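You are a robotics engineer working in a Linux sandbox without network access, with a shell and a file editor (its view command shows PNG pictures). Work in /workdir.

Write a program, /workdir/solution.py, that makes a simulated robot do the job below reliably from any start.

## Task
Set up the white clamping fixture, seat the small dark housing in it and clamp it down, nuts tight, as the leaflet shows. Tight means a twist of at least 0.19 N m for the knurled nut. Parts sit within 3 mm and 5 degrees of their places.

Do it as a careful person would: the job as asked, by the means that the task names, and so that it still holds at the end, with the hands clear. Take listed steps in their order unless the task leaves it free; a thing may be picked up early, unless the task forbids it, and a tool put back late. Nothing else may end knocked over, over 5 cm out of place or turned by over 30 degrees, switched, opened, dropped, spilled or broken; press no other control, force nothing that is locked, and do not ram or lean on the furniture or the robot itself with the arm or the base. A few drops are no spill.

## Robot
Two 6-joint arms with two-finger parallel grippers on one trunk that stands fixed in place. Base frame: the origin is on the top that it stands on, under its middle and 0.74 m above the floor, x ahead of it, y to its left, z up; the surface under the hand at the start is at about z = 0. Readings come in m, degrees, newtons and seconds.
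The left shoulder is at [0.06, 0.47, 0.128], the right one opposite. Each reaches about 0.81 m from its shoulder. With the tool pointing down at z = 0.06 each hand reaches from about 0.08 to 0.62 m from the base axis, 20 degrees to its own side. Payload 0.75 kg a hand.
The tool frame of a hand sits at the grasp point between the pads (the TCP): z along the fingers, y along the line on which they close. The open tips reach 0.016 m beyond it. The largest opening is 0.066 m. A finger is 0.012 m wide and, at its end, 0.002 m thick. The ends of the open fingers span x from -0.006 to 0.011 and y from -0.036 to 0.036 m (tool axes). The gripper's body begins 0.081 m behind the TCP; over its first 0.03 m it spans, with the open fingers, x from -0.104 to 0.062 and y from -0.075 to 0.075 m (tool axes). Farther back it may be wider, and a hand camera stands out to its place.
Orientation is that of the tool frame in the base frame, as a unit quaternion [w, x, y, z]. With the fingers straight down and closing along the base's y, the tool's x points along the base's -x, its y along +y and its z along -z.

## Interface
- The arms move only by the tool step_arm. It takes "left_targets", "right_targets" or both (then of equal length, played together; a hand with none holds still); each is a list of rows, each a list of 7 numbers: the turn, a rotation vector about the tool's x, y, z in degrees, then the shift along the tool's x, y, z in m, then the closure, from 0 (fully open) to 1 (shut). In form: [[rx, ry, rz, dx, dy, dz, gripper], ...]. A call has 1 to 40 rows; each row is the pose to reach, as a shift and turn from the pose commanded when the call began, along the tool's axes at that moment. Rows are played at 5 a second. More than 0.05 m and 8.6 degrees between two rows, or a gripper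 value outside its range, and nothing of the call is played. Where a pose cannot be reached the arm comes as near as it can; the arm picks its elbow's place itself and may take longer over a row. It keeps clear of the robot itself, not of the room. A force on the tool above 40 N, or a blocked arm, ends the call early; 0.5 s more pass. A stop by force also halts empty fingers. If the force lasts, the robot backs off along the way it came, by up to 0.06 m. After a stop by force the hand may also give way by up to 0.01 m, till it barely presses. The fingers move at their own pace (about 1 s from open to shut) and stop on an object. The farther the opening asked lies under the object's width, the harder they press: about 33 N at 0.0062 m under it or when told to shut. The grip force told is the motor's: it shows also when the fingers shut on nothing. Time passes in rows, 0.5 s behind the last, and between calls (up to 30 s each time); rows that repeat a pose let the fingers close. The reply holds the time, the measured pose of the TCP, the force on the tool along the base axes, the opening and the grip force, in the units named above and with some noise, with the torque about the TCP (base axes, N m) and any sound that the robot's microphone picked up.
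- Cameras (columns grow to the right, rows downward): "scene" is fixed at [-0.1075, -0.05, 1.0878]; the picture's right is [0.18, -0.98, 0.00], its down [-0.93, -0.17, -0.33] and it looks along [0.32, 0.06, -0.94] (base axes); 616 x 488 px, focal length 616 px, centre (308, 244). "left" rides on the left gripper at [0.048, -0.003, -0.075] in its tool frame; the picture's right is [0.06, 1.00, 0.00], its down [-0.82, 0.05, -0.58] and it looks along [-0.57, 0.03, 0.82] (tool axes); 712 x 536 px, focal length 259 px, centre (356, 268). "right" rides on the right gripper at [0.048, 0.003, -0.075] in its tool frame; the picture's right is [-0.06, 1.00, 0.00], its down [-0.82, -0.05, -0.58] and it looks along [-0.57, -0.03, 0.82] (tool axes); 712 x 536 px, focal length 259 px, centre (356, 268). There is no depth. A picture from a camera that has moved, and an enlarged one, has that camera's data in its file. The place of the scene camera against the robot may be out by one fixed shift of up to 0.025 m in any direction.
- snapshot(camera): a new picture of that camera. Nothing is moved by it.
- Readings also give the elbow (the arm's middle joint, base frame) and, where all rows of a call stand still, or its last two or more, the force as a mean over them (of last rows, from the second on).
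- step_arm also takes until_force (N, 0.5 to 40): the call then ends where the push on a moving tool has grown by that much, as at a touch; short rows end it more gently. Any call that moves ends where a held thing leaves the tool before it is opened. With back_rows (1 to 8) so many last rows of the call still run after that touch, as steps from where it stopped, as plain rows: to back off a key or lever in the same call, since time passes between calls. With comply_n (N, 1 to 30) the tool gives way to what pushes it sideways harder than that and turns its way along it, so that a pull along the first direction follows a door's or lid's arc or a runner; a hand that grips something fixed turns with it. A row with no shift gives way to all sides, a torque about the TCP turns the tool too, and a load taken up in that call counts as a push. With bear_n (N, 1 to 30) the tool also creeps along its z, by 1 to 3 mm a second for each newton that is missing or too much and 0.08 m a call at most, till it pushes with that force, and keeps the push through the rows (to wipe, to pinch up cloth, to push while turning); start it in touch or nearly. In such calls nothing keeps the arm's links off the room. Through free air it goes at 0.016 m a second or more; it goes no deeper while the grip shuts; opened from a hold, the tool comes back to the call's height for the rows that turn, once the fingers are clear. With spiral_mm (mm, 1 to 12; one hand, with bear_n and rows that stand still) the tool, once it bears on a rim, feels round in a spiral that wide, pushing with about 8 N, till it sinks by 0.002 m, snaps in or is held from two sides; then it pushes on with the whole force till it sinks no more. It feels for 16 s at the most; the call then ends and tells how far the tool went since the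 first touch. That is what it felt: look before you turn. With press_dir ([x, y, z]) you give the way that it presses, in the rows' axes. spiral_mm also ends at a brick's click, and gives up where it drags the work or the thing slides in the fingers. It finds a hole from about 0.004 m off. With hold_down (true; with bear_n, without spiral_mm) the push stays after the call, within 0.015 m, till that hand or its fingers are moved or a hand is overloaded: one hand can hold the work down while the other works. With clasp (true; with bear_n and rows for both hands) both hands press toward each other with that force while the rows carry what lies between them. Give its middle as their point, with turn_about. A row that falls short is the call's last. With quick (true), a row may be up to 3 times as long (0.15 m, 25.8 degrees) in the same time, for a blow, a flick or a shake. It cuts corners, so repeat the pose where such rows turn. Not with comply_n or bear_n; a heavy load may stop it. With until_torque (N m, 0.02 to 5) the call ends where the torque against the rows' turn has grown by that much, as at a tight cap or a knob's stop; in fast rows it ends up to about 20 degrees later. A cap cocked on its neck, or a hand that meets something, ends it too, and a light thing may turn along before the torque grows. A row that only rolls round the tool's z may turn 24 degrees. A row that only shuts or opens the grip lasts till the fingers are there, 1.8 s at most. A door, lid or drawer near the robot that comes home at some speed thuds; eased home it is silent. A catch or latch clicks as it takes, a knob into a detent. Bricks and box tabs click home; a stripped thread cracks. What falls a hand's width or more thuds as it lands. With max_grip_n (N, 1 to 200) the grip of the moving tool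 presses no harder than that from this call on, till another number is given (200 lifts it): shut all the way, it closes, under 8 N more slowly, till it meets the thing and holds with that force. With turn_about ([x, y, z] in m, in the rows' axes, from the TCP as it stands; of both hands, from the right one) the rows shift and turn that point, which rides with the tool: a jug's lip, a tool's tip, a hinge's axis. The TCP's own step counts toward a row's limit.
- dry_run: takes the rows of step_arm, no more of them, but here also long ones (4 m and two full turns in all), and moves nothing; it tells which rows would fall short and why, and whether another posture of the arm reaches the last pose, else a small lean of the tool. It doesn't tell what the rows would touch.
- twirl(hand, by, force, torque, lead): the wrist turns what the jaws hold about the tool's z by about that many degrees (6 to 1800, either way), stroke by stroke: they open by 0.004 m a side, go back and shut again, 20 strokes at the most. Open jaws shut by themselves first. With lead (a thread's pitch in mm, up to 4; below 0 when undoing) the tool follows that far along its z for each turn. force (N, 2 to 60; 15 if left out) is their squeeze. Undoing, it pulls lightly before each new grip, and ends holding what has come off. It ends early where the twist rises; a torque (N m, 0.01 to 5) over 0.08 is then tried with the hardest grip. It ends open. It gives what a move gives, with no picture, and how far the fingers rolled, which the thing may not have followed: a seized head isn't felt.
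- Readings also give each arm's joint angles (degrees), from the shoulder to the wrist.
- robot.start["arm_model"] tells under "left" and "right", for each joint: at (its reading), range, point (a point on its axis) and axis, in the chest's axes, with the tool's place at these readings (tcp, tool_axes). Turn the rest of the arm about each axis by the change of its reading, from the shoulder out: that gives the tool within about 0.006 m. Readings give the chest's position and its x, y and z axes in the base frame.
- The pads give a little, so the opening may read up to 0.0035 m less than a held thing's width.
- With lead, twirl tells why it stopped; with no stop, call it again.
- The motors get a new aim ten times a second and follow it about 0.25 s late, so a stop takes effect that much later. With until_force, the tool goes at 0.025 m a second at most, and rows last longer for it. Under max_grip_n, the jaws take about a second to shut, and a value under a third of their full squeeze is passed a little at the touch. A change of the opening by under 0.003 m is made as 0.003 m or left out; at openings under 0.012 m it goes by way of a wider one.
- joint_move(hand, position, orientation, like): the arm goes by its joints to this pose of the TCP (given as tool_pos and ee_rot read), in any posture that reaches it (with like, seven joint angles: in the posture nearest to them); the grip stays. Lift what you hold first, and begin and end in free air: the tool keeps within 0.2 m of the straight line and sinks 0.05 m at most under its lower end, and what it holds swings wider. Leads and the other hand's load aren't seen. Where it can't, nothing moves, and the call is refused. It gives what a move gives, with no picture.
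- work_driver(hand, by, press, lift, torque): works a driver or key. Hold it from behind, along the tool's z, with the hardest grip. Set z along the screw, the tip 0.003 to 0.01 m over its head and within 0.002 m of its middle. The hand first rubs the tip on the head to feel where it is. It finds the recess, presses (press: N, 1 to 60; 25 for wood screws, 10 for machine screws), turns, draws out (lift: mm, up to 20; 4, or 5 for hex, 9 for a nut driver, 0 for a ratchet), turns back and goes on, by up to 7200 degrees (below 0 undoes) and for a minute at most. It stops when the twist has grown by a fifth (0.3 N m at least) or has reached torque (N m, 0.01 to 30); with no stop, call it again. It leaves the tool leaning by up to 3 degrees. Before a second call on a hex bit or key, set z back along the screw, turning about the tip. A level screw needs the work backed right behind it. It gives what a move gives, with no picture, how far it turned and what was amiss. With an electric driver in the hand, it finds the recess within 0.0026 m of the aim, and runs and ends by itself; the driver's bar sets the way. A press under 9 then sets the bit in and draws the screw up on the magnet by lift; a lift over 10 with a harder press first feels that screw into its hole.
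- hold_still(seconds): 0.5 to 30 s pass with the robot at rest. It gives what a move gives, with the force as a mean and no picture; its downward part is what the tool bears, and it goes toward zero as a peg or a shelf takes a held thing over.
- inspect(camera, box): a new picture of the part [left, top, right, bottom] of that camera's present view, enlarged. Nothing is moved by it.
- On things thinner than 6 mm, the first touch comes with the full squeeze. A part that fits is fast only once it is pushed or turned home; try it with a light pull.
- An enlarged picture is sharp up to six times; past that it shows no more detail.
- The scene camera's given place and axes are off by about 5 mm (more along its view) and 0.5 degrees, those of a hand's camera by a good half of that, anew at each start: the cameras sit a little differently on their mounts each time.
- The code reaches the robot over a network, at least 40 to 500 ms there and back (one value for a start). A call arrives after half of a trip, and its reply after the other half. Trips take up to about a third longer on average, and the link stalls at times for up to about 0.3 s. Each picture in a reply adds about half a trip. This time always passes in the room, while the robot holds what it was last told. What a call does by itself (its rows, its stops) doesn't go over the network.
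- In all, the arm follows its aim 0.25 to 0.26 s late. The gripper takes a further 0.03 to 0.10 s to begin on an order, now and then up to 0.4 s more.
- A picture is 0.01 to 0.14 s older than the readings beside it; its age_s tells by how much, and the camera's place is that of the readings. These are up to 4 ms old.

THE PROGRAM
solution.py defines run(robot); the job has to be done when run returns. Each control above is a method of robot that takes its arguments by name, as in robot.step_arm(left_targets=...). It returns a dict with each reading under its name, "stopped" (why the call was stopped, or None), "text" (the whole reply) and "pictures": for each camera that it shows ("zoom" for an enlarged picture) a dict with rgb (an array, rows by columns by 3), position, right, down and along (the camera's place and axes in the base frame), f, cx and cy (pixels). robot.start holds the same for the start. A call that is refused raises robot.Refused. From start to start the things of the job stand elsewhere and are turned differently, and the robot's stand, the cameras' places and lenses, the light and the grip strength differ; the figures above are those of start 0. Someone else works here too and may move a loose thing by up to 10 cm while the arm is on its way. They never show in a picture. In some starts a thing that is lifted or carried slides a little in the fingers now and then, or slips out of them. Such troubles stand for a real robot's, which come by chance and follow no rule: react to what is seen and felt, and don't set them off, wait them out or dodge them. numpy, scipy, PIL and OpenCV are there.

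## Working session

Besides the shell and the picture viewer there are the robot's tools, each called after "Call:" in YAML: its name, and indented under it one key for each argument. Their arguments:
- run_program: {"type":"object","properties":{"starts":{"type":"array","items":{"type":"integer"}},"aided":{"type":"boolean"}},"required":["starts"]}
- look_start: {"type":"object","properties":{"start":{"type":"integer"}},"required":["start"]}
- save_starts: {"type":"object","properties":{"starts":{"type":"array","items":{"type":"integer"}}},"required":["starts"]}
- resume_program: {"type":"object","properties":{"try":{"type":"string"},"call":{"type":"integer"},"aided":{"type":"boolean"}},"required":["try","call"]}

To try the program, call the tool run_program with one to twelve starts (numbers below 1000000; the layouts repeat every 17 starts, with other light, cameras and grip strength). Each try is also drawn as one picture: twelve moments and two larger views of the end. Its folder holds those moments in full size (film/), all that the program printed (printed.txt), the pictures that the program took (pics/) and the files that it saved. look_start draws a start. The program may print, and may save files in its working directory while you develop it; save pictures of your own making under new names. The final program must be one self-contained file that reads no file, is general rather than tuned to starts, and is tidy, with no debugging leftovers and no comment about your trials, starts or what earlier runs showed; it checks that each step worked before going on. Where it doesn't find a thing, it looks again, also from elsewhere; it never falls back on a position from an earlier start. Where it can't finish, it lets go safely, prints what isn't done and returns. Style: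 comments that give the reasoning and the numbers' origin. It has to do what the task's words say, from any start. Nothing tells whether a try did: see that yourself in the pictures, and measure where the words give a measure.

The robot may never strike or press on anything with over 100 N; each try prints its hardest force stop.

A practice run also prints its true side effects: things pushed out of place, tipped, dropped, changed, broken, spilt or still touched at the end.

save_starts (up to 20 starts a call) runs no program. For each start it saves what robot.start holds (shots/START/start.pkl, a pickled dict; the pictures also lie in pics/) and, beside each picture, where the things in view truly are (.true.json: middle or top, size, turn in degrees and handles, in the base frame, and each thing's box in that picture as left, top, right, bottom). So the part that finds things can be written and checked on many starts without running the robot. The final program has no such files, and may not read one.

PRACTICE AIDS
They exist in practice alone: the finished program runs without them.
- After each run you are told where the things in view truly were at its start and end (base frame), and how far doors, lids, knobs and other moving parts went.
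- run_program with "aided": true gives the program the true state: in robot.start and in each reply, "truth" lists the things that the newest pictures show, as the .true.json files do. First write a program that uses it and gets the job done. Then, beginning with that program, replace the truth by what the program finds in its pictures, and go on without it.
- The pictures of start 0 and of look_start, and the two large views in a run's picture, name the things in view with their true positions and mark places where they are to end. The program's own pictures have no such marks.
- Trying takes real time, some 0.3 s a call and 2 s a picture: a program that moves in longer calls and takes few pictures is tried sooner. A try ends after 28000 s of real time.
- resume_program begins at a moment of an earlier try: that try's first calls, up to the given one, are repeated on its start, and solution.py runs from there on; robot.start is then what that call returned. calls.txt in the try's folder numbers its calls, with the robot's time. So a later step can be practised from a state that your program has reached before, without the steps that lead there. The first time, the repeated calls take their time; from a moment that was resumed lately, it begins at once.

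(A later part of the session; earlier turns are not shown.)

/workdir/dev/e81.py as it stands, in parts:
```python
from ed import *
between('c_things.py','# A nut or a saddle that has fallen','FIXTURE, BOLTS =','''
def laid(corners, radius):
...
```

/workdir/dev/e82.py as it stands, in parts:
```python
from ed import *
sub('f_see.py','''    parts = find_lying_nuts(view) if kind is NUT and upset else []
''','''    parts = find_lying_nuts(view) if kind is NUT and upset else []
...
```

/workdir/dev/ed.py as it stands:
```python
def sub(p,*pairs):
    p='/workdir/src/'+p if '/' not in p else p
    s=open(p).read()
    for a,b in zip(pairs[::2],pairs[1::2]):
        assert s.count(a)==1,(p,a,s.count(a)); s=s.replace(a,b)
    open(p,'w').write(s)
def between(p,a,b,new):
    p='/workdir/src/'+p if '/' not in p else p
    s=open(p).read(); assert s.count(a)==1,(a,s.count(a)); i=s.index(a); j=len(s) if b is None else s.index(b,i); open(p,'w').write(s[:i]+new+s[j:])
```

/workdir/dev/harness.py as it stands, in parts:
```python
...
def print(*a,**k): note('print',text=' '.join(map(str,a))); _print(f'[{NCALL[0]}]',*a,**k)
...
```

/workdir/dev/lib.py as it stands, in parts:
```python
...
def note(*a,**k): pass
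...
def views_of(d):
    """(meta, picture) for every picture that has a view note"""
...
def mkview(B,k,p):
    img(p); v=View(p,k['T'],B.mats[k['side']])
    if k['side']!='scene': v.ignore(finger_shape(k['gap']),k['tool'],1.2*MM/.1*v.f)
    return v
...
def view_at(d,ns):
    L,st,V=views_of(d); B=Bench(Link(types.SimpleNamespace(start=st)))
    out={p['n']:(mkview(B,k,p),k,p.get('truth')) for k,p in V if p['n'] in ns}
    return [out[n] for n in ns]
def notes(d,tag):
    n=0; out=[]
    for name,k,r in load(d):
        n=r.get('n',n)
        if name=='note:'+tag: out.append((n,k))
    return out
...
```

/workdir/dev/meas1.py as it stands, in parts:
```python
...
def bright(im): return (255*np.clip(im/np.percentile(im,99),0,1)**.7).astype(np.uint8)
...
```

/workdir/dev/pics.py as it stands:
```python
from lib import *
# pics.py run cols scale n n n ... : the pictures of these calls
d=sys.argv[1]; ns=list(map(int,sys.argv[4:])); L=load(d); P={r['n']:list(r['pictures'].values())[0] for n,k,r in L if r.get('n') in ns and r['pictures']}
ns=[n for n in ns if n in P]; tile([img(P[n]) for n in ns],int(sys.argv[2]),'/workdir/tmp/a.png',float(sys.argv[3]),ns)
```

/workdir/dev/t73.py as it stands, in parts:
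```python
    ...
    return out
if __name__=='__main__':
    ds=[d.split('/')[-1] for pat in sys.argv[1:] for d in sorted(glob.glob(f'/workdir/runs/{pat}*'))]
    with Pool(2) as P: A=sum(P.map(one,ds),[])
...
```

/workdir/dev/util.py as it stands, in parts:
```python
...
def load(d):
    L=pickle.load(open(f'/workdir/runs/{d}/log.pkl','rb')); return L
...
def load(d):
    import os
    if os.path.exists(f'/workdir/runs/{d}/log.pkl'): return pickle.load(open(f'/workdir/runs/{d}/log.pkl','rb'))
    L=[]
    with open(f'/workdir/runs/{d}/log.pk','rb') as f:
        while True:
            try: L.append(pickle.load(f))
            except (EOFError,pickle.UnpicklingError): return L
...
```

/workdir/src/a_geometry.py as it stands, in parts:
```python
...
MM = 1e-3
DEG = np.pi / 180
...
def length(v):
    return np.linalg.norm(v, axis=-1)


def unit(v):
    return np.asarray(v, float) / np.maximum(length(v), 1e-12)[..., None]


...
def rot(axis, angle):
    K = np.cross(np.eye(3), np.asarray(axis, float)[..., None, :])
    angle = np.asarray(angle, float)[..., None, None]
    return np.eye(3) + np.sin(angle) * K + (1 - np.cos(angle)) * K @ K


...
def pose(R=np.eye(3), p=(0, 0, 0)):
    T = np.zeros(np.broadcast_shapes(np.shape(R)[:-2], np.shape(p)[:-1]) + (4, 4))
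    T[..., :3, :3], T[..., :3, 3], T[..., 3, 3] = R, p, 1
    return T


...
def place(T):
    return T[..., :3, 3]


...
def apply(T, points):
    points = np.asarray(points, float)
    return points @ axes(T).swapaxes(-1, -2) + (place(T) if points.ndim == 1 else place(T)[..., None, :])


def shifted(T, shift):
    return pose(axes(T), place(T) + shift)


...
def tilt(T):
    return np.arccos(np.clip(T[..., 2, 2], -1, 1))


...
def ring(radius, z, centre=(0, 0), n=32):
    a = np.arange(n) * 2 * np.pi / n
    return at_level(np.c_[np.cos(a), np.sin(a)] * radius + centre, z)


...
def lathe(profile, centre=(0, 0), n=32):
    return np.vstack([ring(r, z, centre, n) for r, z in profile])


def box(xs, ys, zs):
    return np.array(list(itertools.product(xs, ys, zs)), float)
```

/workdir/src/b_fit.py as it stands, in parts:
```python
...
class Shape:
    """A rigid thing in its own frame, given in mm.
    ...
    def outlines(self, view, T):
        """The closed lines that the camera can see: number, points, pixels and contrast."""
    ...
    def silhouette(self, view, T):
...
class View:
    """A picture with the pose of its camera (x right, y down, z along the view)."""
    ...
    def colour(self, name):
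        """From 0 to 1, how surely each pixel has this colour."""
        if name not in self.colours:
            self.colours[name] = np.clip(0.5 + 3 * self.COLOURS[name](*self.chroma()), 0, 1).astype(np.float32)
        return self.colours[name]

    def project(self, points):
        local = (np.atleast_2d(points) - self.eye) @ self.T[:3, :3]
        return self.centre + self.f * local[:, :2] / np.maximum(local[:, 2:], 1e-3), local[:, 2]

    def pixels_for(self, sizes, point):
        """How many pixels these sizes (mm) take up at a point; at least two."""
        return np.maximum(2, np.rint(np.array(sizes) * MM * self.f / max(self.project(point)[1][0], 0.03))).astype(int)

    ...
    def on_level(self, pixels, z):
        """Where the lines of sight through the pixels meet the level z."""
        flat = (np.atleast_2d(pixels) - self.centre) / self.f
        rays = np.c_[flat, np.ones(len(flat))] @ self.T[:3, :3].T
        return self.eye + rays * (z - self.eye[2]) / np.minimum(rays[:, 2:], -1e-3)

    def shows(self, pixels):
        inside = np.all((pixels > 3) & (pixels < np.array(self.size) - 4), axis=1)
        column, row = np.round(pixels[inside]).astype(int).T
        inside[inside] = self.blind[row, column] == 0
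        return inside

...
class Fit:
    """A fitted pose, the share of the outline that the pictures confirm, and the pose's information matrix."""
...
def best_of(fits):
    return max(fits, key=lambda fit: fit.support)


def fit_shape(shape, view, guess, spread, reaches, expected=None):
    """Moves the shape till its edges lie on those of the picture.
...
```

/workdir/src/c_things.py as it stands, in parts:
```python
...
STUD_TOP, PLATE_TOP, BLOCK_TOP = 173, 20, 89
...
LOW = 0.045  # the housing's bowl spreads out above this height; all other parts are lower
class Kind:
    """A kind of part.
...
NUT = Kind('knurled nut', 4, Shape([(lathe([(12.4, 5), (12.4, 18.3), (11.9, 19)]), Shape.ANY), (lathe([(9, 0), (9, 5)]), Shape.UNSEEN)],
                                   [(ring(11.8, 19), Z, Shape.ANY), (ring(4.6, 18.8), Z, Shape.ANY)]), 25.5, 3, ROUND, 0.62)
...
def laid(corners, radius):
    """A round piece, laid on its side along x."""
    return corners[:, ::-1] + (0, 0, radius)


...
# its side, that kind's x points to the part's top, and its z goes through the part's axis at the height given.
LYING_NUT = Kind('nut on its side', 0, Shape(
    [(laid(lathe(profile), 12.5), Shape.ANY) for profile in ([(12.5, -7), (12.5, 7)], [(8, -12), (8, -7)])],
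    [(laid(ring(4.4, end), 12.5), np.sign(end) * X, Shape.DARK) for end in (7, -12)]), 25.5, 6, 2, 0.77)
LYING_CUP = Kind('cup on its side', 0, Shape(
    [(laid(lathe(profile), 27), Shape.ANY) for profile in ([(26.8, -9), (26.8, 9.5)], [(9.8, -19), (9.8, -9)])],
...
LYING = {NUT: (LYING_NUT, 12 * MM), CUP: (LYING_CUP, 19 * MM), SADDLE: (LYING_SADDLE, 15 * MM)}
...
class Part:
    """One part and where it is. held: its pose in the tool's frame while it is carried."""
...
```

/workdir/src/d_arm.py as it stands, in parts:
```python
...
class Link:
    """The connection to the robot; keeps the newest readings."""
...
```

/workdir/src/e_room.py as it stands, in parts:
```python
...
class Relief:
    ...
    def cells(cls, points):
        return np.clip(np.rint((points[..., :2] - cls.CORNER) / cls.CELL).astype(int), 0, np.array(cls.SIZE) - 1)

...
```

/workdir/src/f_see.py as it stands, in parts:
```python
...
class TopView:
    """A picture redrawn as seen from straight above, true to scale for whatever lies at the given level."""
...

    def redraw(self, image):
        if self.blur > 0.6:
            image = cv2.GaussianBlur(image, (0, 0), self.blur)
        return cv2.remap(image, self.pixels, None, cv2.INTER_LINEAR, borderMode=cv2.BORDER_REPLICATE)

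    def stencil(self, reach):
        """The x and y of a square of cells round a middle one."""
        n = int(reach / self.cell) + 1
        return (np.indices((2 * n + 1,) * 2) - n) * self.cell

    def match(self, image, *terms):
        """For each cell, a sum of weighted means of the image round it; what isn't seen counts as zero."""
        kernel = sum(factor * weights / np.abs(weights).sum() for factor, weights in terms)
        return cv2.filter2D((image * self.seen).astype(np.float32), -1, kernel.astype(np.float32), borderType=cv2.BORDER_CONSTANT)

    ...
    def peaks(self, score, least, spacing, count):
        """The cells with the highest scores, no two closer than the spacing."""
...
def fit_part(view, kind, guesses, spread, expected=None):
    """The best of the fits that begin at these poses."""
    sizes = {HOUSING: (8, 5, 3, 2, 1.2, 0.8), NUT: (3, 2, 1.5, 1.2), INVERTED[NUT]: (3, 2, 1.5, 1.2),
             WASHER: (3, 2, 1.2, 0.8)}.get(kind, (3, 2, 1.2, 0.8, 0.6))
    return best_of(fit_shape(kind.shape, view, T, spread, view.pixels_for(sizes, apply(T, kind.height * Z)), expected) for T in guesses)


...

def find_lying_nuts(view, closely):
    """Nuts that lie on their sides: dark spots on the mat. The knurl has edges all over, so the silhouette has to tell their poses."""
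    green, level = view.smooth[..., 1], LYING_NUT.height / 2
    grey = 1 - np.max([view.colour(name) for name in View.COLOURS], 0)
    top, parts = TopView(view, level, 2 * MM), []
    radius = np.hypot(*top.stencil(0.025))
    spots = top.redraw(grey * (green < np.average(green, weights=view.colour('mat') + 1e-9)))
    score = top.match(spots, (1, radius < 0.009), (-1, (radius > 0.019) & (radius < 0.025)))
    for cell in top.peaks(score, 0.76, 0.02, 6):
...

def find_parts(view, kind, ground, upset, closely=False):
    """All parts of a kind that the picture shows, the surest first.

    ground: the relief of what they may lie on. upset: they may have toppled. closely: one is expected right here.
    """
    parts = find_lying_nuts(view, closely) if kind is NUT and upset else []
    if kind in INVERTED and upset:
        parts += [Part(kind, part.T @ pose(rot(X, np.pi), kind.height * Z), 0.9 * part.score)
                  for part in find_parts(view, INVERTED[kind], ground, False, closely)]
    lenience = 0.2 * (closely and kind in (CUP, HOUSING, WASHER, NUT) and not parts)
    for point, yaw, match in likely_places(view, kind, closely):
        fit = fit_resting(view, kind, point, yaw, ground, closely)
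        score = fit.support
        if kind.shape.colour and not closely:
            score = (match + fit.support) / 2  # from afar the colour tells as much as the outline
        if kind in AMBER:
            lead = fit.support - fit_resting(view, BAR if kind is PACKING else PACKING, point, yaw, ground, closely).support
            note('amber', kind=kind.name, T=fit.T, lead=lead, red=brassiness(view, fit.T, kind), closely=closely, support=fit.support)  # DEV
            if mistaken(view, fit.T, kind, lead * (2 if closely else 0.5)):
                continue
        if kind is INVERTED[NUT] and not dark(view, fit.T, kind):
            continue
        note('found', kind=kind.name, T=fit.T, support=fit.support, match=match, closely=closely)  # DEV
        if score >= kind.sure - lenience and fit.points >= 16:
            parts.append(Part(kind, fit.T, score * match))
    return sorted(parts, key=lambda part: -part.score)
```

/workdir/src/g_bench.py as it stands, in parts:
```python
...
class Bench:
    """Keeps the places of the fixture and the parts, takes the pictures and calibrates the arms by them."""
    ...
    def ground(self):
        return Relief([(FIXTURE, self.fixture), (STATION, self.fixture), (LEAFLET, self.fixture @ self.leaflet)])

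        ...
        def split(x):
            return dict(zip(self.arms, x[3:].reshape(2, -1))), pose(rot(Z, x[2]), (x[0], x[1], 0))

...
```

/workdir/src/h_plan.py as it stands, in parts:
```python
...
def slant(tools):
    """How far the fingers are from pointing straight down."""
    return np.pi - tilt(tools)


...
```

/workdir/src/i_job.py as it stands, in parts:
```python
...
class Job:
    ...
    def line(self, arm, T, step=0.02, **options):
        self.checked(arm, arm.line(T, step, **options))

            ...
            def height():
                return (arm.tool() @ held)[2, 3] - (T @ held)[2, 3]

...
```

```bash
cd /workdir/dev; cat > t78.py <<'E'
from lib import *
# where the loose nuts truly are, whenever that changes; and what was found
d,a,b=sys.argv[1],int(sys.argv[2]),int(sys.argv[3]); seen=[]; n=0
for name,k,r in load(d):
    n=r.get('n',n)
    if not a<=n<=b: continue
    for t in r.get('truth',[]) or []:
        if 'nut' in t['name'] and t['centre'][2]<.16 and not any(length(np.array(t['centre'])-s)<0.006 for s in seen[-4:]):
            seen.append(np.array(t['centre'])); print(n,'TRUE',t['centre'],t['yaw'],t['tilt'])
    if name=='note:print': print(n,k['text'][:90])
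    if name=='note:pick': print(n,' pick',np.round(place(k['after'])*1000),round(tilt(k['after'])/DEG))
    if name=='note:grip': print(n,' grip',k['kind'],round(k['gap']*1000,1),'slant',round(slant(k['got'])/DEG))
    if name=='note:plan': print(n,' plan',k['side'],round(k['cost'],1),round(k['relay'],1))
    if name=='note:found' and 'f' in sys.argv[4:] and k['support']>(.77 if 'lying' in k['kind'] else .62): print(n,'  found',k['kind'],np.round(place(k['T'])*1000),round(k['support'],2),round(float(k['match']),2))
E
python t78.py 034_start1020 880 914 f | uniq -f1 | head -30; echo; python t78.py 034_start1021 720 857; echo;  python t78.py 034_start1024 680 744; echo;  python t78.py 034_start1025 715 850;  echo;  python t78.py 034_start1027 780 872; echo;  python t78.py 034_start1023 930 1190
```

```text
883   found lying nut [ 138. -319.    0.] 0.83 0.96
883  pick [ 137. -331.   12.] 90
886  grip nut on its side 23.5 slant 46
889  plan right 156.6 2.6
891 DROP knurled nut [ 0.123 -0.313  0.068]
891 Trying again: the knurled nut slipped out of the hand (the held thing left the tool).
896   found lying nut [  35. -311.    0.] 0.94 0.94
897   found lying nut [  35. -311.    0.] 0.95 0.96
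903   found lying nut [301.  83.   0.] 0.79 0.79
903 Trying again: no way to bring a knurled nut to its place.
904   found lying nut [  35. -311.    0.] 0.94 0.95
905   found lying nut [  35. -311.    0.] 0.95 0.96
911   found lying nut [301.  83.   0.] 0.79 0.79
913   found lying nut [-33. -72.   0.] 0.92 0.78
913 FAILED no way to bring a knurled nut to its place
914 TRUE [0.038, -0.313, 0.012] 174.0 90

720 TRUE [0.005, -0.129, 0.01] 161.0 0
720 TRUE [0.359, 0.197, 0.01] -126.0 0
722  pick [362. 192.   3.] 1
726  grip knurled nut 24.1 slant 2
727 TRUE [0.357, 0.196, 0.022] -118.0 0
728 TRUE [0.358, 0.196, 0.034] -118.0 1
729  plan left inf 2.6
730 TRUE [0.284, 0.06, 0.012] -108.0 90
731 TRUE [0.005, -0.129, 0.01] 161.0 0
731 DROP knurled nut [0.289 0.031 0.06 ]
731 Trying again: the knurled nut slipped out of the hand (the held thing left the tool).
745  pick [ 94. -44.   3.] 0
749  grip knurled nut 24.7 slant 30
752  plan right 17.2 2.6
761  pick [ 412. -347.    2.] 1
766  grip knurled nut 24.7 slant 2
769  plan right 0.1 2.6
784  pick [   6. -132.    3.] 1
788  grip knurled nut 24.7 slant 43
789 TRUE [0.005, -0.131, 0.023] 161.0 0
790 TRUE [0.006, -0.132, 0.036] 161.0 1
791  plan right 7.1 2.6
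792 TRUE [0.393, -0.346, 0.036] 101.0 7
792 TRUE [0.284, 0.06, 0.012] -108.0 90
794 TRUE [0.39, -0.342, 0.015] 102.0 7
800  pick [ 388. -347.    4.] 2
804  grip knurled nut 24.7 slant 1
805 TRUE [0.391, -0.342, 0.023] 101.0 1
807  plan right 0.1 2.6
823  pick [294.  52.  12.] 90
826 Trying again: the knurled nut is not where it was seen.
841 Trying again: no way to bring a knurled nut to its place.
843 Trying again: no way to bring a knurled nut to its place.
856 FAILED no way to bring a knurled nut to its place

680 TRUE [0.09, 0.079, 0.01] 124.0 0
682  grip knurled nut 24.3 slant 31
683 TRUE [0.088, 0.081, 0.025] 126.0 3
684 TRUE [0.088, 0.082, 0.041] 126.0 3
685  plan left inf 2.6
686 TRUE [0.06, 0.168, 0.012] -161.0 90
687 DROP knurled nut [0.169 0.062 0.088]
687 Trying again: the knurled nut slipped out of the hand (the held thing left the tool).
699 Trying again: no way to bring a knurled nut to its place.
712 Trying again: no way to bring a knurled nut to its place.
743 FAILED no way to bring a knurled nut to its place

715 TRUE [0.496, -0.089, 0.01] 42.0 0
715  pick [497. -91.   2.] 2
719  grip knurled nut 24.8 slant 1
720 TRUE [0.497, -0.087, 0.027] 42.0 0
721 TRUE [0.5, -0.085, 0.046] 42.0 1
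722  plan right 0.2 2.6
723 TRUE [0.508, 0.116, 0.018] -149.0 115
724 TRUE [0.498, 0.154, 0.012] -178.0 90
724 DROP knurled nut [ 0.427 -0.168  0.207]
724 Trying again: the knurled nut slipped out of the hand (the held thing left the tool).
738  pick [ 184. -303.   12.] 90
741  grip nut on its side 23.2 slant 39
744  plan right 71.0 2.6
752  pick [ 201. -277.    4.] 1
756  grip knurled nut 23.2 slant 1
759  plan right 0.1 2.6
785 Trying again: no way to bring a knurled nut to its place.
807 Trying again: the knurled nut is not where it was seen.
832 Trying again: no way to bring a knurled nut to its place.
848 FAILED no way to bring a knurled nut to its place

780 TRUE [0.405, -0.095, 0.03] -81.0 180
782  grip nut on its side 25.5 slant 31
785  plan right 9.9 2.6
787 DROP knurled nut [ 0.258 -0.067  0.101]
787 Trying again: the knurled nut slipped out of the hand (the held thing left the tool).
801  pick [270. -96.  12.] 90
803  pick [ 282. -103.   12.] 90
808  grip nut on its side 25.5 slant 23
811  plan left 12.5 2.6
820  pick [250.  68.   1.] 2
822  pick [249.  68.   1.] 2
828  grip knurled nut 24.5 slant 1
831  plan right 0.2 2.6
843 Trying again: no way to bring a knurled nut to its place.
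856 Trying again: no way to bring a knurled nut to its place.
858 Trying again: no way to bring a knurled nut to its place.
871 FAILED no way to bring a knurled nut to its place

930 TRUE [0.24, -0.166, 0.012] -126.0 90
930 TRUE [0.053, -0.318, 0.01] 73.0 0
931  pick [  54. -316.    3.] 1
934  grip knurled nut 24.8 slant 38
935 TRUE [0.053, -0.32, 0.025] 73.0 0
936 TRUE [0.053, -0.321, 0.039] 73.0 0
937  plan right 13.1 2.6
938 TRUE [0.131, -0.303, 0.034] 70.0 11
939 TRUE [0.24, -0.166, 0.012] -126.0 90
940 TRUE [0.148, -0.288, 0.012] 134.0 90
941 DROP knurled nut [ 0.139 -0.296  0.028]
941 Trying again: the knurled nut slipped out of the hand (the held thing left the tool).
955  pick [ 151. -284.    5.] 0
957  pick [ 142. -295.   12.] 90
959  pick [ 142. -293.   12.] 90
962  grip nut on its side 23.2 slant 39
963 TRUE [0.149, -0.289, 0.026] 138.0 90
964 TRUE [0.149, -0.289, 0.041] 137.0 90
965  plan right 64.9 2.6
966 TRUE [0.145, -0.27, 0.032] 160.0 6
967 TRUE [0.24, -0.166, 0.012] -126.0 90
968 TRUE [0.145, -0.27, 0.016] 160.0 7
969 TRUE [0.145, -0.269, 0.01] 161.0 7
973  pick [ 148. -268.    4.] 1
980  grip knurled nut 24.8 slant 1
981 TRUE [0.147, -0.269, 0.024] 161.0 0
982 TRUE [0.147, -0.267, 0.04] 162.0 0
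983 TRUE [0.24, -0.166, 0.012] -126.0 90
983  plan right 0.1 2.6
999  pick [ 245. -176.   12.] 90
1001  pick [ 248. -169.   12.] 90
1003  pick [ 248. -169.   13.] 90
1006  grip nut on its side 23.2 slant 13
1007 TRUE [0.24, -0.167, 0.025] -119.0 90
1008 TRUE [0.24, -0.168, 0.041] -119.0 90
1009  plan right 21.9 2.6
1010 TRUE [0.214, -0.176, 0.037] -163.0 77
1012 TRUE [0.214, -0.175, 0.021] -165.0 77
1013 TRUE [0.214, -0.174, 0.013] -165.0 77
1017  pick [ 218. -175.   12.] 90
1020  grip nut on its side 23.2 slant 10
1021 TRUE [0.213, -0.17, 0.027] -133.0 90
1022 TRUE [0.212, -0.169, 0.041] -133.0 90
1023  plan right 26.1 2.6
1024 TRUE [0.184, -0.165, 0.038] -157.0 80
1026 TRUE [0.182, -0.165, 0.02] -157.0 80
1027 TRUE [0.182, -0.165, 0.013] -156.0 80
1031  pick [ 187. -167.   12.] 90
1036  grip nut on its side 23.2 slant 7
1037 TRUE [0.179, -0.166, 0.027] -133.0 90
1038 TRUE [0.178, -0.168, 0.041] -133.0 90
1039  plan right 30.0 2.6
1040 TRUE [0.184, -0.163, 0.039] -153.0 83
1042 TRUE [0.183, -0.166, 0.02] -154.0 82
1043 TRUE [0.184, -0.166, 0.013] -153.0 82
1047  pick [ 188. -168.   12.] 90
1050  grip nut on its side 23.2 slant 7
1051 TRUE [0.182, -0.163, 0.027] -131.0 90
1053  plan right 31.3 2.6
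1061  pick [ 187. -168.   12.] 90
1065  grip nut on its side 23.2 slant 7
1068  plan right 30.3 2.6
1076  pick [ 190. -169.   12.] 90
1080  grip nut on its side 23.2 slant 7
1083  plan right 29.7 2.6
1091  pick [ 190. -166.   12.] 90
1094  grip nut on its side 23.2 slant 7
1097  plan right 31.1 2.6
1103 Trying again: no grip of the knurled nut suits its place.
1107  pick [ 188. -167.   12.] 90
1111  grip nut on its side 23.2 slant 7
1114  plan right 32.0 2.6
1122  pick [ 189. -167.   12.] 90
1125  grip nut on its side 23.2 slant 7
1128  plan right 31.4 2.6
1136  pick [ 188. -167.   12.] 90
1139  grip nut on its side 23.2 slant 7
1142  plan right 30.4 2.6
1150  pick [ 188. -168.   12.] 90
1153  grip nut on its side 23.2 slant 7
1155 TRUE [0.139, -0.141, 0.014] -68.0 156
1155 Trying again: the knurled nut slipped out of the hand (stopped in row 3 (right hand): the 
1156 TRUE [0.134, -0.145, 0.01] -59.0 180
1169  pick [ 134. -144.    1.] 3
1177  grip knurled nut 24.8 slant 6
1178 TRUE [0.134, -0.148, 0.024] -60.0 179
1179 TRUE [0.134, -0.148, 0.038] -60.0 179
1180  plan right 0.4 2.6
```

```bash
cd /workdir/dev; python t78.py 034_start1023 1160 1181 f | uniq | tail -22; python t78.py 034_start1027 725 781 f | grep -v "found" ; python t78.py 034_start1027 772 781 f; python pics.py 034_start1023 3 0.6 1169 1180; cp ../tmp/a.png ../tmp/b.png;  python pics.py 034_start1027 3 0.6 775 776 777 778 779 785; python - <<'E'
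import cv2,numpy as np
a,b=cv2.imread('/workdir/tmp/b.png'),cv2.imread('/workdir/tmp/a.png'); w=max(a.shape[1],b.shape[1])
cv2.imwrite('/workdir/tmp/a.png',np.vstack([np.pad(x,((0,0),(0,w-x.shape[1]),(0,0))) for x in (a,b)]))
E
```

```text
1160 TRUE [0.134, -0.145, 0.01] -59.0 180
1160   found lying nut [ 131. -144.    0.] 0.89 0.88
1160   found lying nut [ 371. -109.    0.] 0.81 0.81
1160   found nut on its head [ 133. -144.    0.] 0.87 0.68
1160   found knurled nut [ 133. -144.    0.] 0.89 0.61
1161   found lying nut [ 131. -144.    0.] 0.88 0.86
1161   found nut on its head [ 133. -143.    0.] 0.81 0.65
1161   found knurled nut [ 132. -144.    0.] 0.89 0.79
1169   found lying nut [ 133. -142.    0.] 0.84 0.82
1169   found nut on its head [ 135. -144.    0.] 0.98 0.64
1169   found knurled nut [ 134. -144.    1.] 0.96 0.79
1169  pick [ 134. -144.    1.] 3
1177  grip knurled nut 24.8 slant 6
1178 TRUE [0.134, -0.148, 0.024] -60.0 179
1179 TRUE [0.134, -0.148, 0.038] -60.0 179
1180  plan right 0.4 2.6
725 TRUE [0.48, -0.072, 0.01] -136.0 0
725 TRUE [0.497, -0.219, 0.01] 105.0 0
727  grip knurled nut 23.5 slant 12
728 TRUE [0.498, -0.218, 0.023] 102.0 0
729 TRUE [0.499, -0.218, 0.036] 102.0 0
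730  plan right 1.3 2.7
731 TRUE [0.405, -0.095, 0.03] -81.0 180
732 TRUE [0.48, -0.072, 0.01] -136.0 0
732 DROP knurled nut [ 0.4   -0.038  0.238]
732 Trying again: the knurled nut slipped out of the hand (the held thing left the tool).
748  pick [485. -69.   1.] 0
752  grip knurled nut 24.3 slant 13
754 TRUE [0.476, -0.076, 0.02] -135.0 1
755  plan right 1.2 2.7
773  pick [252. -60.  12.] 90
775  pick [263. -79.  12.] 90
777  pick [256. -83.  12.] 90
772 TRUE [0.405, -0.095, 0.03] -81.0 180
773   found lying nut [258. -71.   0.] 0.87 0.99
773  pick [252. -60.  12.] 90
775   found lying nut [258. -68.   0.] 0.81 0.98
775  pick [263. -79.  12.] 90
777   found lying nut [259. -72.   0.] 0.95 0.87
777  pick [256. -83.  12.] 90
```

View /workdir/tmp/a.png

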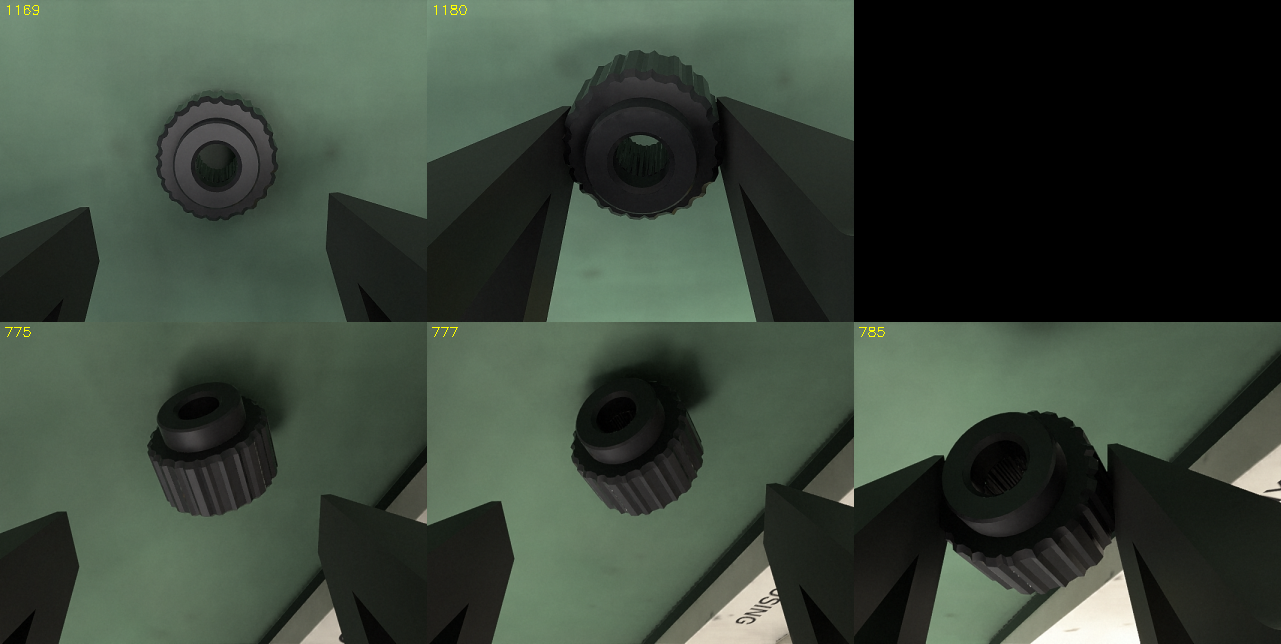

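```bash
cd /workdir/dev; python t78.py 034_start1024 687 744 f | grep found | awk '{$1="";print}' | sort | uniq -c | sort -rn | head -8; echo; python t78.py 034_start1025 770 850 f | grep -v TRUE| cut -c1-80 | head -24; echo; python t78.py 034_start1021 820 857 f | grep -v TRUE| cut -c1-80 | head -20; cat > t79.py <<'E'
from lib import *
# crops of every picture that shows a point
d,a,b=sys.argv[1],int(sys.argv[2]),int(sys.argv[3]); P=np.array(list(map(float,sys.argv[4].split(','))))
L,st,V=views_of(d); B=Bench(Link(types.SimpleNamespace(start=st))); ims=[]
for k,p in V:
    if a<=p['n']<=b:
        v=mkview(B,k,p); (u,),(z,)=v.project(P)
        if z>0 and v.shows(u[None])[0]:
            s=.09*v.f/z; M=np.array([[200/s,0,100-200/s*u[0]],[0,200/s,100-200/s*u[1]]])
            im=cv2.warpAffine(v.rgb,M,(200,200),flags=cv2.INTER_CUBIC); cv2.putText(im,f"{p['n']} {k['side'][0]}",(2,12),0,.45,(255,255,0),1); ims.append(im)
ims=ims[:6]+[np.zeros((200,200,3),np.uint8)]*(6-len(ims))
cv2.imwrite(sys.argv[5],np.hstack(ims)[:,:,::-1])
E
python t79.py 034_start1024 687 744 .059,.167,.012 ../tmp/c1.png; python t79.py 034_start1025 770 850 .498,.154,.012 ../tmp/c2.png; python t79.py 034_start1021 820 857 .284,.06,.012 ../tmp/c3.png;  python t79.py 034_start1027 835 872 .405,-.095,.03 ../tmp/c4.png; python -c "
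import cv2,numpy as np
cv2.imwrite('/workdir/tmp/a.png',np.vstack([cv2.imread(f'/workdir/tmp/c{i}.png') for i in (1,2,3,4)]))"
```

```text
      4  found lying nut [ 60. 168. 0.] 0.93 0.98
      1  found lying nut [402. -37. 0.] 0.82 0.78
      1  found lying nut [ 83. -617. 0.] 0.84 0.8
      1  found lying nut [ 82. -617. 0.] 0.83 0.8
      1  found lying nut [ 80. -617. 0.] 0.83 0.79
      1  found lying nut [ 61. 165. 0.] 0.96 0.96
      1  found lying nut [ 60. 168. 0.] 0.93 0.99
      1  found lying nut [ 60. 168. 0.] 0.93 0.97

785 Trying again: no way to bring a knurled nut to its place.
789   found lying nut [ 378. -177.    0.] 0.82 0.91
793   found lying nut [ 377. -179.    0.] 0.77 0.91
794   found lying nut [ 378. -180.    0.] 0.78 0.94
804   found lying nut [501. 151.   0.] 0.86 0.83
807 Trying again: the knurled nut is not where it was seen.
811   found lying nut [ 379. -177.    0.] 0.81 0.91
815   found lying nut [ 377. -179.    0.] 0.77 0.91
829   found lying nut [499. 149.   0.] 0.82 0.94
832   found lying nut [ 366. -214.    0.] 0.8 0.82
832 Trying again: no way to bring a knurled nut to its place.
836   found lying nut [ 379. -177.    0.] 0.81 0.91
848   found lying nut [-30.  73.   0.] 0.91 0.78
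848 FAILED no way to bring a knurled nut to its place

823  pick [294.  52.  12.] 90
826 Trying again: the knurled nut is not where it was seen.
831   found lying nut [281.  57.   0.] 0.81 0.85
839   found lying nut [ 447. -626.    0.] 0.78 0.78
841   found lying nut [324.   6.   0.] 0.78 0.9
841   found lying nut [284.  56.   0.] 0.84 0.86
841   found lying nut [ 455. -632.    0.] 0.82 0.77
841 Trying again: no way to bring a knurled nut to its place.
843 Trying again: no way to bring a knurled nut to its place.
848   found lying nut [281.  57.   0.] 0.81 0.85
856   found lying nut [-33. -76.   0.] 0.92 0.79
856 FAILED no way to bring a knurled nut to its place
```

View /workdir/tmp/a.png

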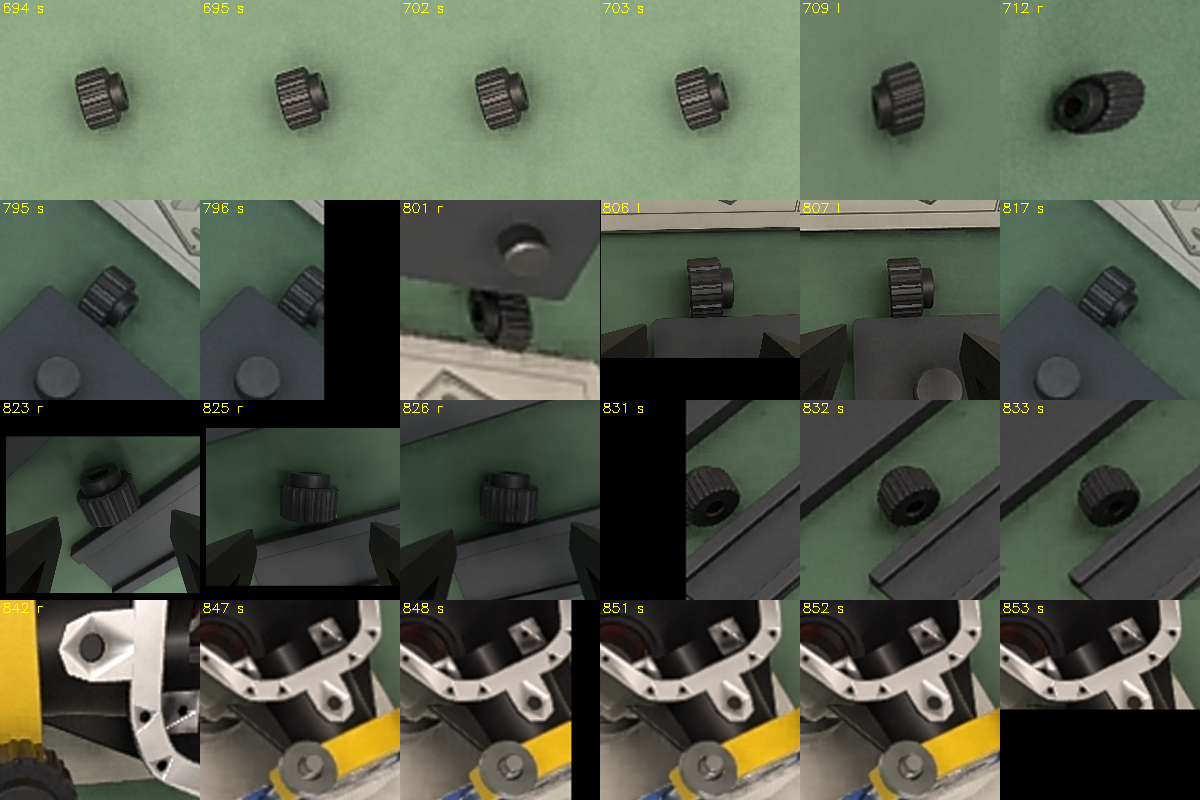

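```bash
cd /workdir/dev; cat > e_tmp.py <<'E'
from ed import *
between('f_see.py','def find_lying_nuts(','def find_parts(','''def ribbing(view, T):
    """From 0 to 1, how much of a lying nut's knurl shows ribs that run along its axis."""
    inside = np.nonzero(KNURL.silhouette(view, T) * (1 - view.blind))
    if len(inside[0]) < 10:
        return 0
    dx, dy = (cv2.Sobel(view.smooth[..., 1], cv2.CV_32F, *order)[inside] / 8 for order in ((1, 0), (0, 1)))
    along = unit(np.diff(view.project(apply(T, box((-7, 7), [0], [20]) * MM))[0], axis=0)[0])
    return np.mean(((dx * along[1] - dy * along[0]) ** 2 - (dx * along[0] + dy * along[1]) ** 2) / (dx ** 2 + dy ** 2 + 1))


def find_lying_nuts(view, ground, closely):
    """Nuts that lie on their sides: dark spots. The knurl has edges all over, so the silhouette has to tell their poses."""
    green, level = view.smooth[..., 1], LYING_NUT.height / 2
    grey = 1 - np.max([view.colour(name) for name in View.COLOURS], 0)
    top, parts = TopView(view, level, 2 * MM), []
    radius = np.hypot(*top.stencil(0.025))
    spots = top.redraw(grey * (green < 1.1 * np.average(green, weights=view.colour('mat') + 1e-9)))
    # A nut often rolls up against a rack. So what is dark and much wider than a nut counts neither for nor against it.
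    disc = (np.hypot(*top.stencil(0.017)) < 0.017).astype(np.uint8)
    wide = cv2.dilate(cv2.erode(((spots > 0.3) | ~top.seen).astype(np.uint8), disc) * top.seen, disc)
    score = top.match(spots * (1 - wide), (1, radius < 0.009), (-1, (radius > 0.019) & (radius < 0.025)))
    for cell in top.peaks(score, 0.76 - 0.2 * closely, 0.02, 6):
        pixel = view.project(top.point(cell))[0]
        floor = PLATE_TOP * MM * (0.015 < ground.height(view.on_level(pixel, level + PLATE_TOP * MM)[0]) < LOW)
        point, reach = view.on_level(pixel, level + floor)[0], np.zeros_like(view.blind)
        cv2.circle(reach, tuple(map(int, pixel[0])), int(view.pixels_for([22], point)[0]), 1, -1)
        near = np.nonzero(reach)
        pixels = np.c_[near[1], near[0]]
        known = (1 - view.blind[near]) * (1 - wide[top.cells(view.on_level(pixels, level))])
        # Its sides mirror the mat's colour, but are half as bright; its shadow is three quarters as bright.
        shade = green[near] / np.percentile(green[near], 75)
        seen, fits = np.maximum(np.clip((0.68 - shade) / 0.1, 0, 1), grey[near] * (shade < 0.9)) * known, []
        for T in pose(rot(Z, np.arange(0, 360, 10) * DEG), point - level * Z):
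            for _ in range(4):
                drawn = LYING_NUT.shape.silhouette(view, T)[near]
                fit = Fit(T, np.minimum(seen, drawn).sum() / max(np.maximum(seen, drawn * known).sum(), 0.8 * drawn.sum(), 1))
                middles = view.on_level([np.average(pixels, 0, weights + 1e-9) for weights in (seen, drawn * known)], level + floor)
                T = shifted(T, middles[0] - middles[1])
            fits.append(fit)
        if best_of(fits).support > LYING_NUT.sure - 0.17 * closely:
            # Its shadow can pass for the collar, so the ribs and the edges have a say in which way it lies.
            fits = [Fit(fit.T, fit.support + ribbing(view, fit.T)) for fit in fits]
            best = best_of(fits)
            other = best_of(fit for fit in fits if fit.T[:3, 0] @ best.T[:3, 0] < -0.9)
            fit = max(best, other, key=lambda fit: fit.support + fit_part(view, LYING_NUT, [fit.T], [0.01, 0.01, 0.1, 0.002, 0.002, 0.001]).support)
            note('found', kind='lying nut', T=fit.T, support=fit.support - ribbing(view, fit.T), ribs=ribbing(view, fit.T), match=score[cell], closely=closely)  # DEV
            # Any sure find of an upright part in the same place scores higher. Its x is put along the fingers' line.
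            parts.append(Part(NUT, fit.T @ pose(np.c_[Y, Z, X], (-LYING[NUT][1], 0, level)), 0.1 * fit.support))
    return parts


''')
sub('f_see.py','find_lying_nuts(view, closely) if','find_lying_nuts(view, ground, closely) if',
'''    def redraw(self, image):''','''    def cells(self, points):
        return tuple(np.clip(np.rint((points[:, :2] - self.corner) / self.cell).astype(int), 0, np.array(self.seen.shape) - 1).T)

    def redraw(self, image):''')
between('c_things.py',"LYING_NUT = Kind(","LYING_CUP = Kind(","""KNURL = Shape([(laid(lathe([(12.5, -7), (12.5, 7)]), 12.5), Shape.ANY)])
LYING_NUT = Kind('nut on its side', 0, Shape(
    [(laid(lathe(profile), 12.5), Shape.ANY) for profile in ([(12.5, -7), (12.5, 7)], [(8.8, -12), (8.8, -7)])],
    [(laid(ring(4.4, end), 12.5), np.sign(end) * X, Shape.DARK) for end in (7, -12)]), 25.5, 6, 2, 0.77)
""")
E
python e_tmp.py; cat > t80.py <<'E'
import lib
from lib import *
from multiprocessing import Pool
# close looks at lying nuts, with the fit drawn
def one(d):
    ns=[(n,k) for n,k in notes(d,'pick') if k['kind']=='knurled nut' and (60<tilt(k['after'])/DEG<120)]
    ns+=[(n,dict(after=pose(p=p))) for dd,n,p in EXTRA if dd==d]
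    if not ns: return []
    F=[k for n,k in notes(d,'stock')]; B=types.SimpleNamespace(fixture=F[0]['fixture'],leaflet=pose(p=(.12,.12,0))); G=Bench.ground(B); out=[]
    for (n,k),(v,_,_) in zip(ns,view_at(d,[n for n,k in ns])):
        rec=[]; lib.note=lambda t,**k: rec.append(k)
        c=apply(k['after'],.0095*Z); find_lying_nuts(v,G,True); rec=[r for r in rec if length((place(r['T'])-c)[:2])<.025]
        im=v.rgb; im=np.clip((im/255.)**.6*255,0,255).astype(np.uint8); txt='none'
        if rec:
            r=max(rec,key=lambda r:r['support']+r['ribs']); txt='%.2f %.2f %.2f'%(r['support'],r['ribs'],r['match']); c=apply(r['T'],.0125*Z)
            for _,_,px,_ in LYING_NUT.shape.outlines(v,r['T']): cv2.polylines(im,[np.round(px).astype(np.int32)],True,(255,60,60),1 if v.f<700 else 2)
        (u,),(z,)=v.project(c); s=.055*v.f/z; W=150; M=np.array([[W/s,0,W/2-W/s*u[0]],[0,W/s,W/2-W/s*u[1]]])
        im=cv2.warpAffine(im,M,(W,W),flags=cv2.INTER_LINEAR); cv2.putText(im,f'{d[1:3]}/{d[9:]}@{n}',(2,11),0,.38,(255,255,0),1); cv2.putText(im,txt,(2,146),0,.38,(255,255,0),1); out.append(im)
    return out
EXTRA=[('034_start1025',806,(.498,.154,.003)),('034_start1025',795,(.498,.154,.003)),('034_start1025',817,(.498,.154,.003)),('034_start1021',825,(.284,.06,.003)),('034_start1021',832,(.284,.06,.003)),('030_start17',144,(0,0,0))][:5]
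if __name__=='__main__':
    ds=[d.split('/')[-1] for pat in sys.argv[1:] for d in sorted(glob.glob(f'/workdir/runs/{pat}*'))]
    with Pool(2) as P: ims=sum(P.map(one,ds,1),[])
    ims=ims[:56]
    while len(ims)%8: ims.append(ims[0]*0)
    cv2.imwrite('/workdir/tmp/a.png',np.vstack([np.hstack(ims[i:i+8]) for i in range(0,len(ims),8)])[:,:,::-1])
E
time python t80.py 034 033_start53 033_start58 030 027_start36
```

```text
real	0m30.494s
user	0m55.129s
sys	0m2.792s
```

View /workdir/tmp/a.png

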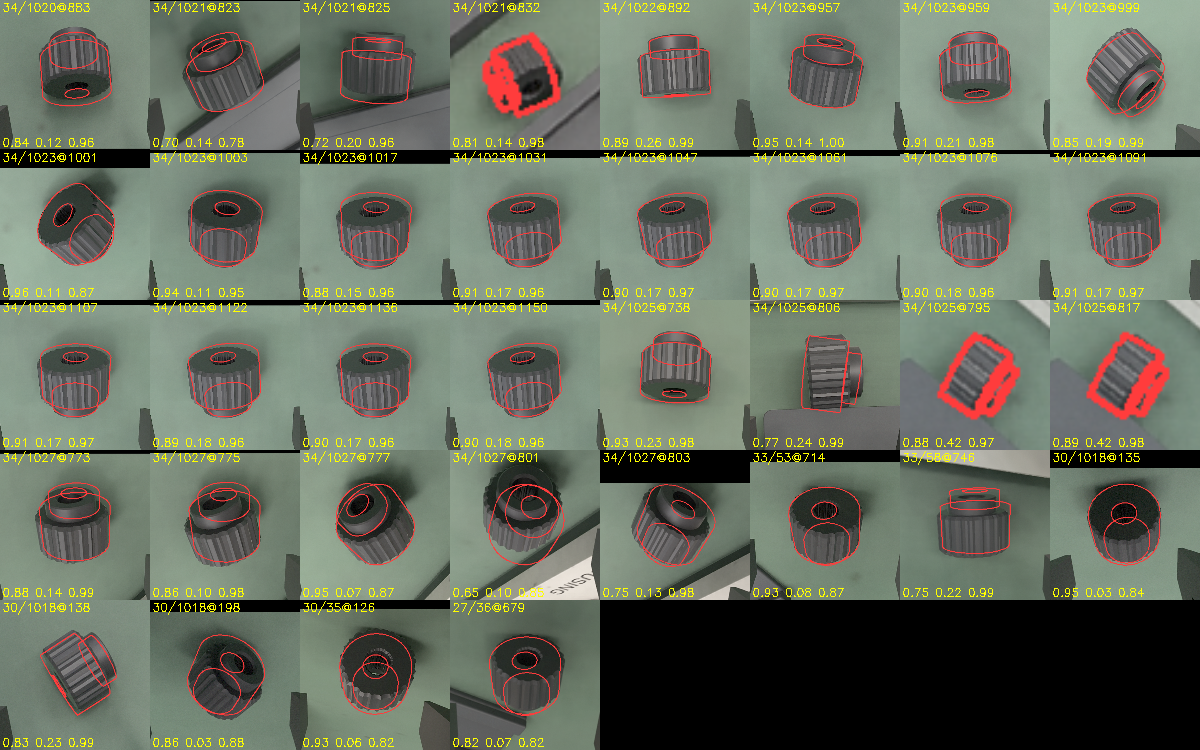

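```bash
cd /workdir/dev; cat > e_tmp.py <<'E'
from ed import *
sub('c_things.py',"""    [(laid(ring(4.4, end), 12.5), np.sign(end) * X, Shape.DARK) for end in (7, -12)]), 25.5, 6, 2, 0.77)""",
"""    [(laid(ring(4.4, end), 12.5), np.sign(end) * X, Shape.DARK) for end in (7, -12)] + [(laid(ring(8.7, -12.1), 12.5), -X, Shape.ANY)]),
    25.5, 6, 2, 0.77)""")
between('f_see.py',"            best = best_of(fits)\n            other","            note('found', kind='lying nut'","""            fits = [best_of(fits[k:k + 3]) for k in range(0, len(fits), 3)]
            edges = [fit_shape(LYING_NUT.shape, view, fit.T, [0.01, 0.01, 0.1, 0.002, 0.002, 0.001], view.pixels_for((3, 2, 1.2, 0.8), point)) for fit in fits]
            most = max(fit.points for fit in edges) + 1
            fit = best_of(Fit(edge.T, fit.support + (edge.support - 0.3) * edge.points / most) for fit, edge in zip(fits, edges))
""")
E
python e_tmp.py; time python t80.py 034 033_start53 033_start58 030 027_start36
```

```text
real	0m40.623s
user	1m15.475s
sys	0m2.677s
```

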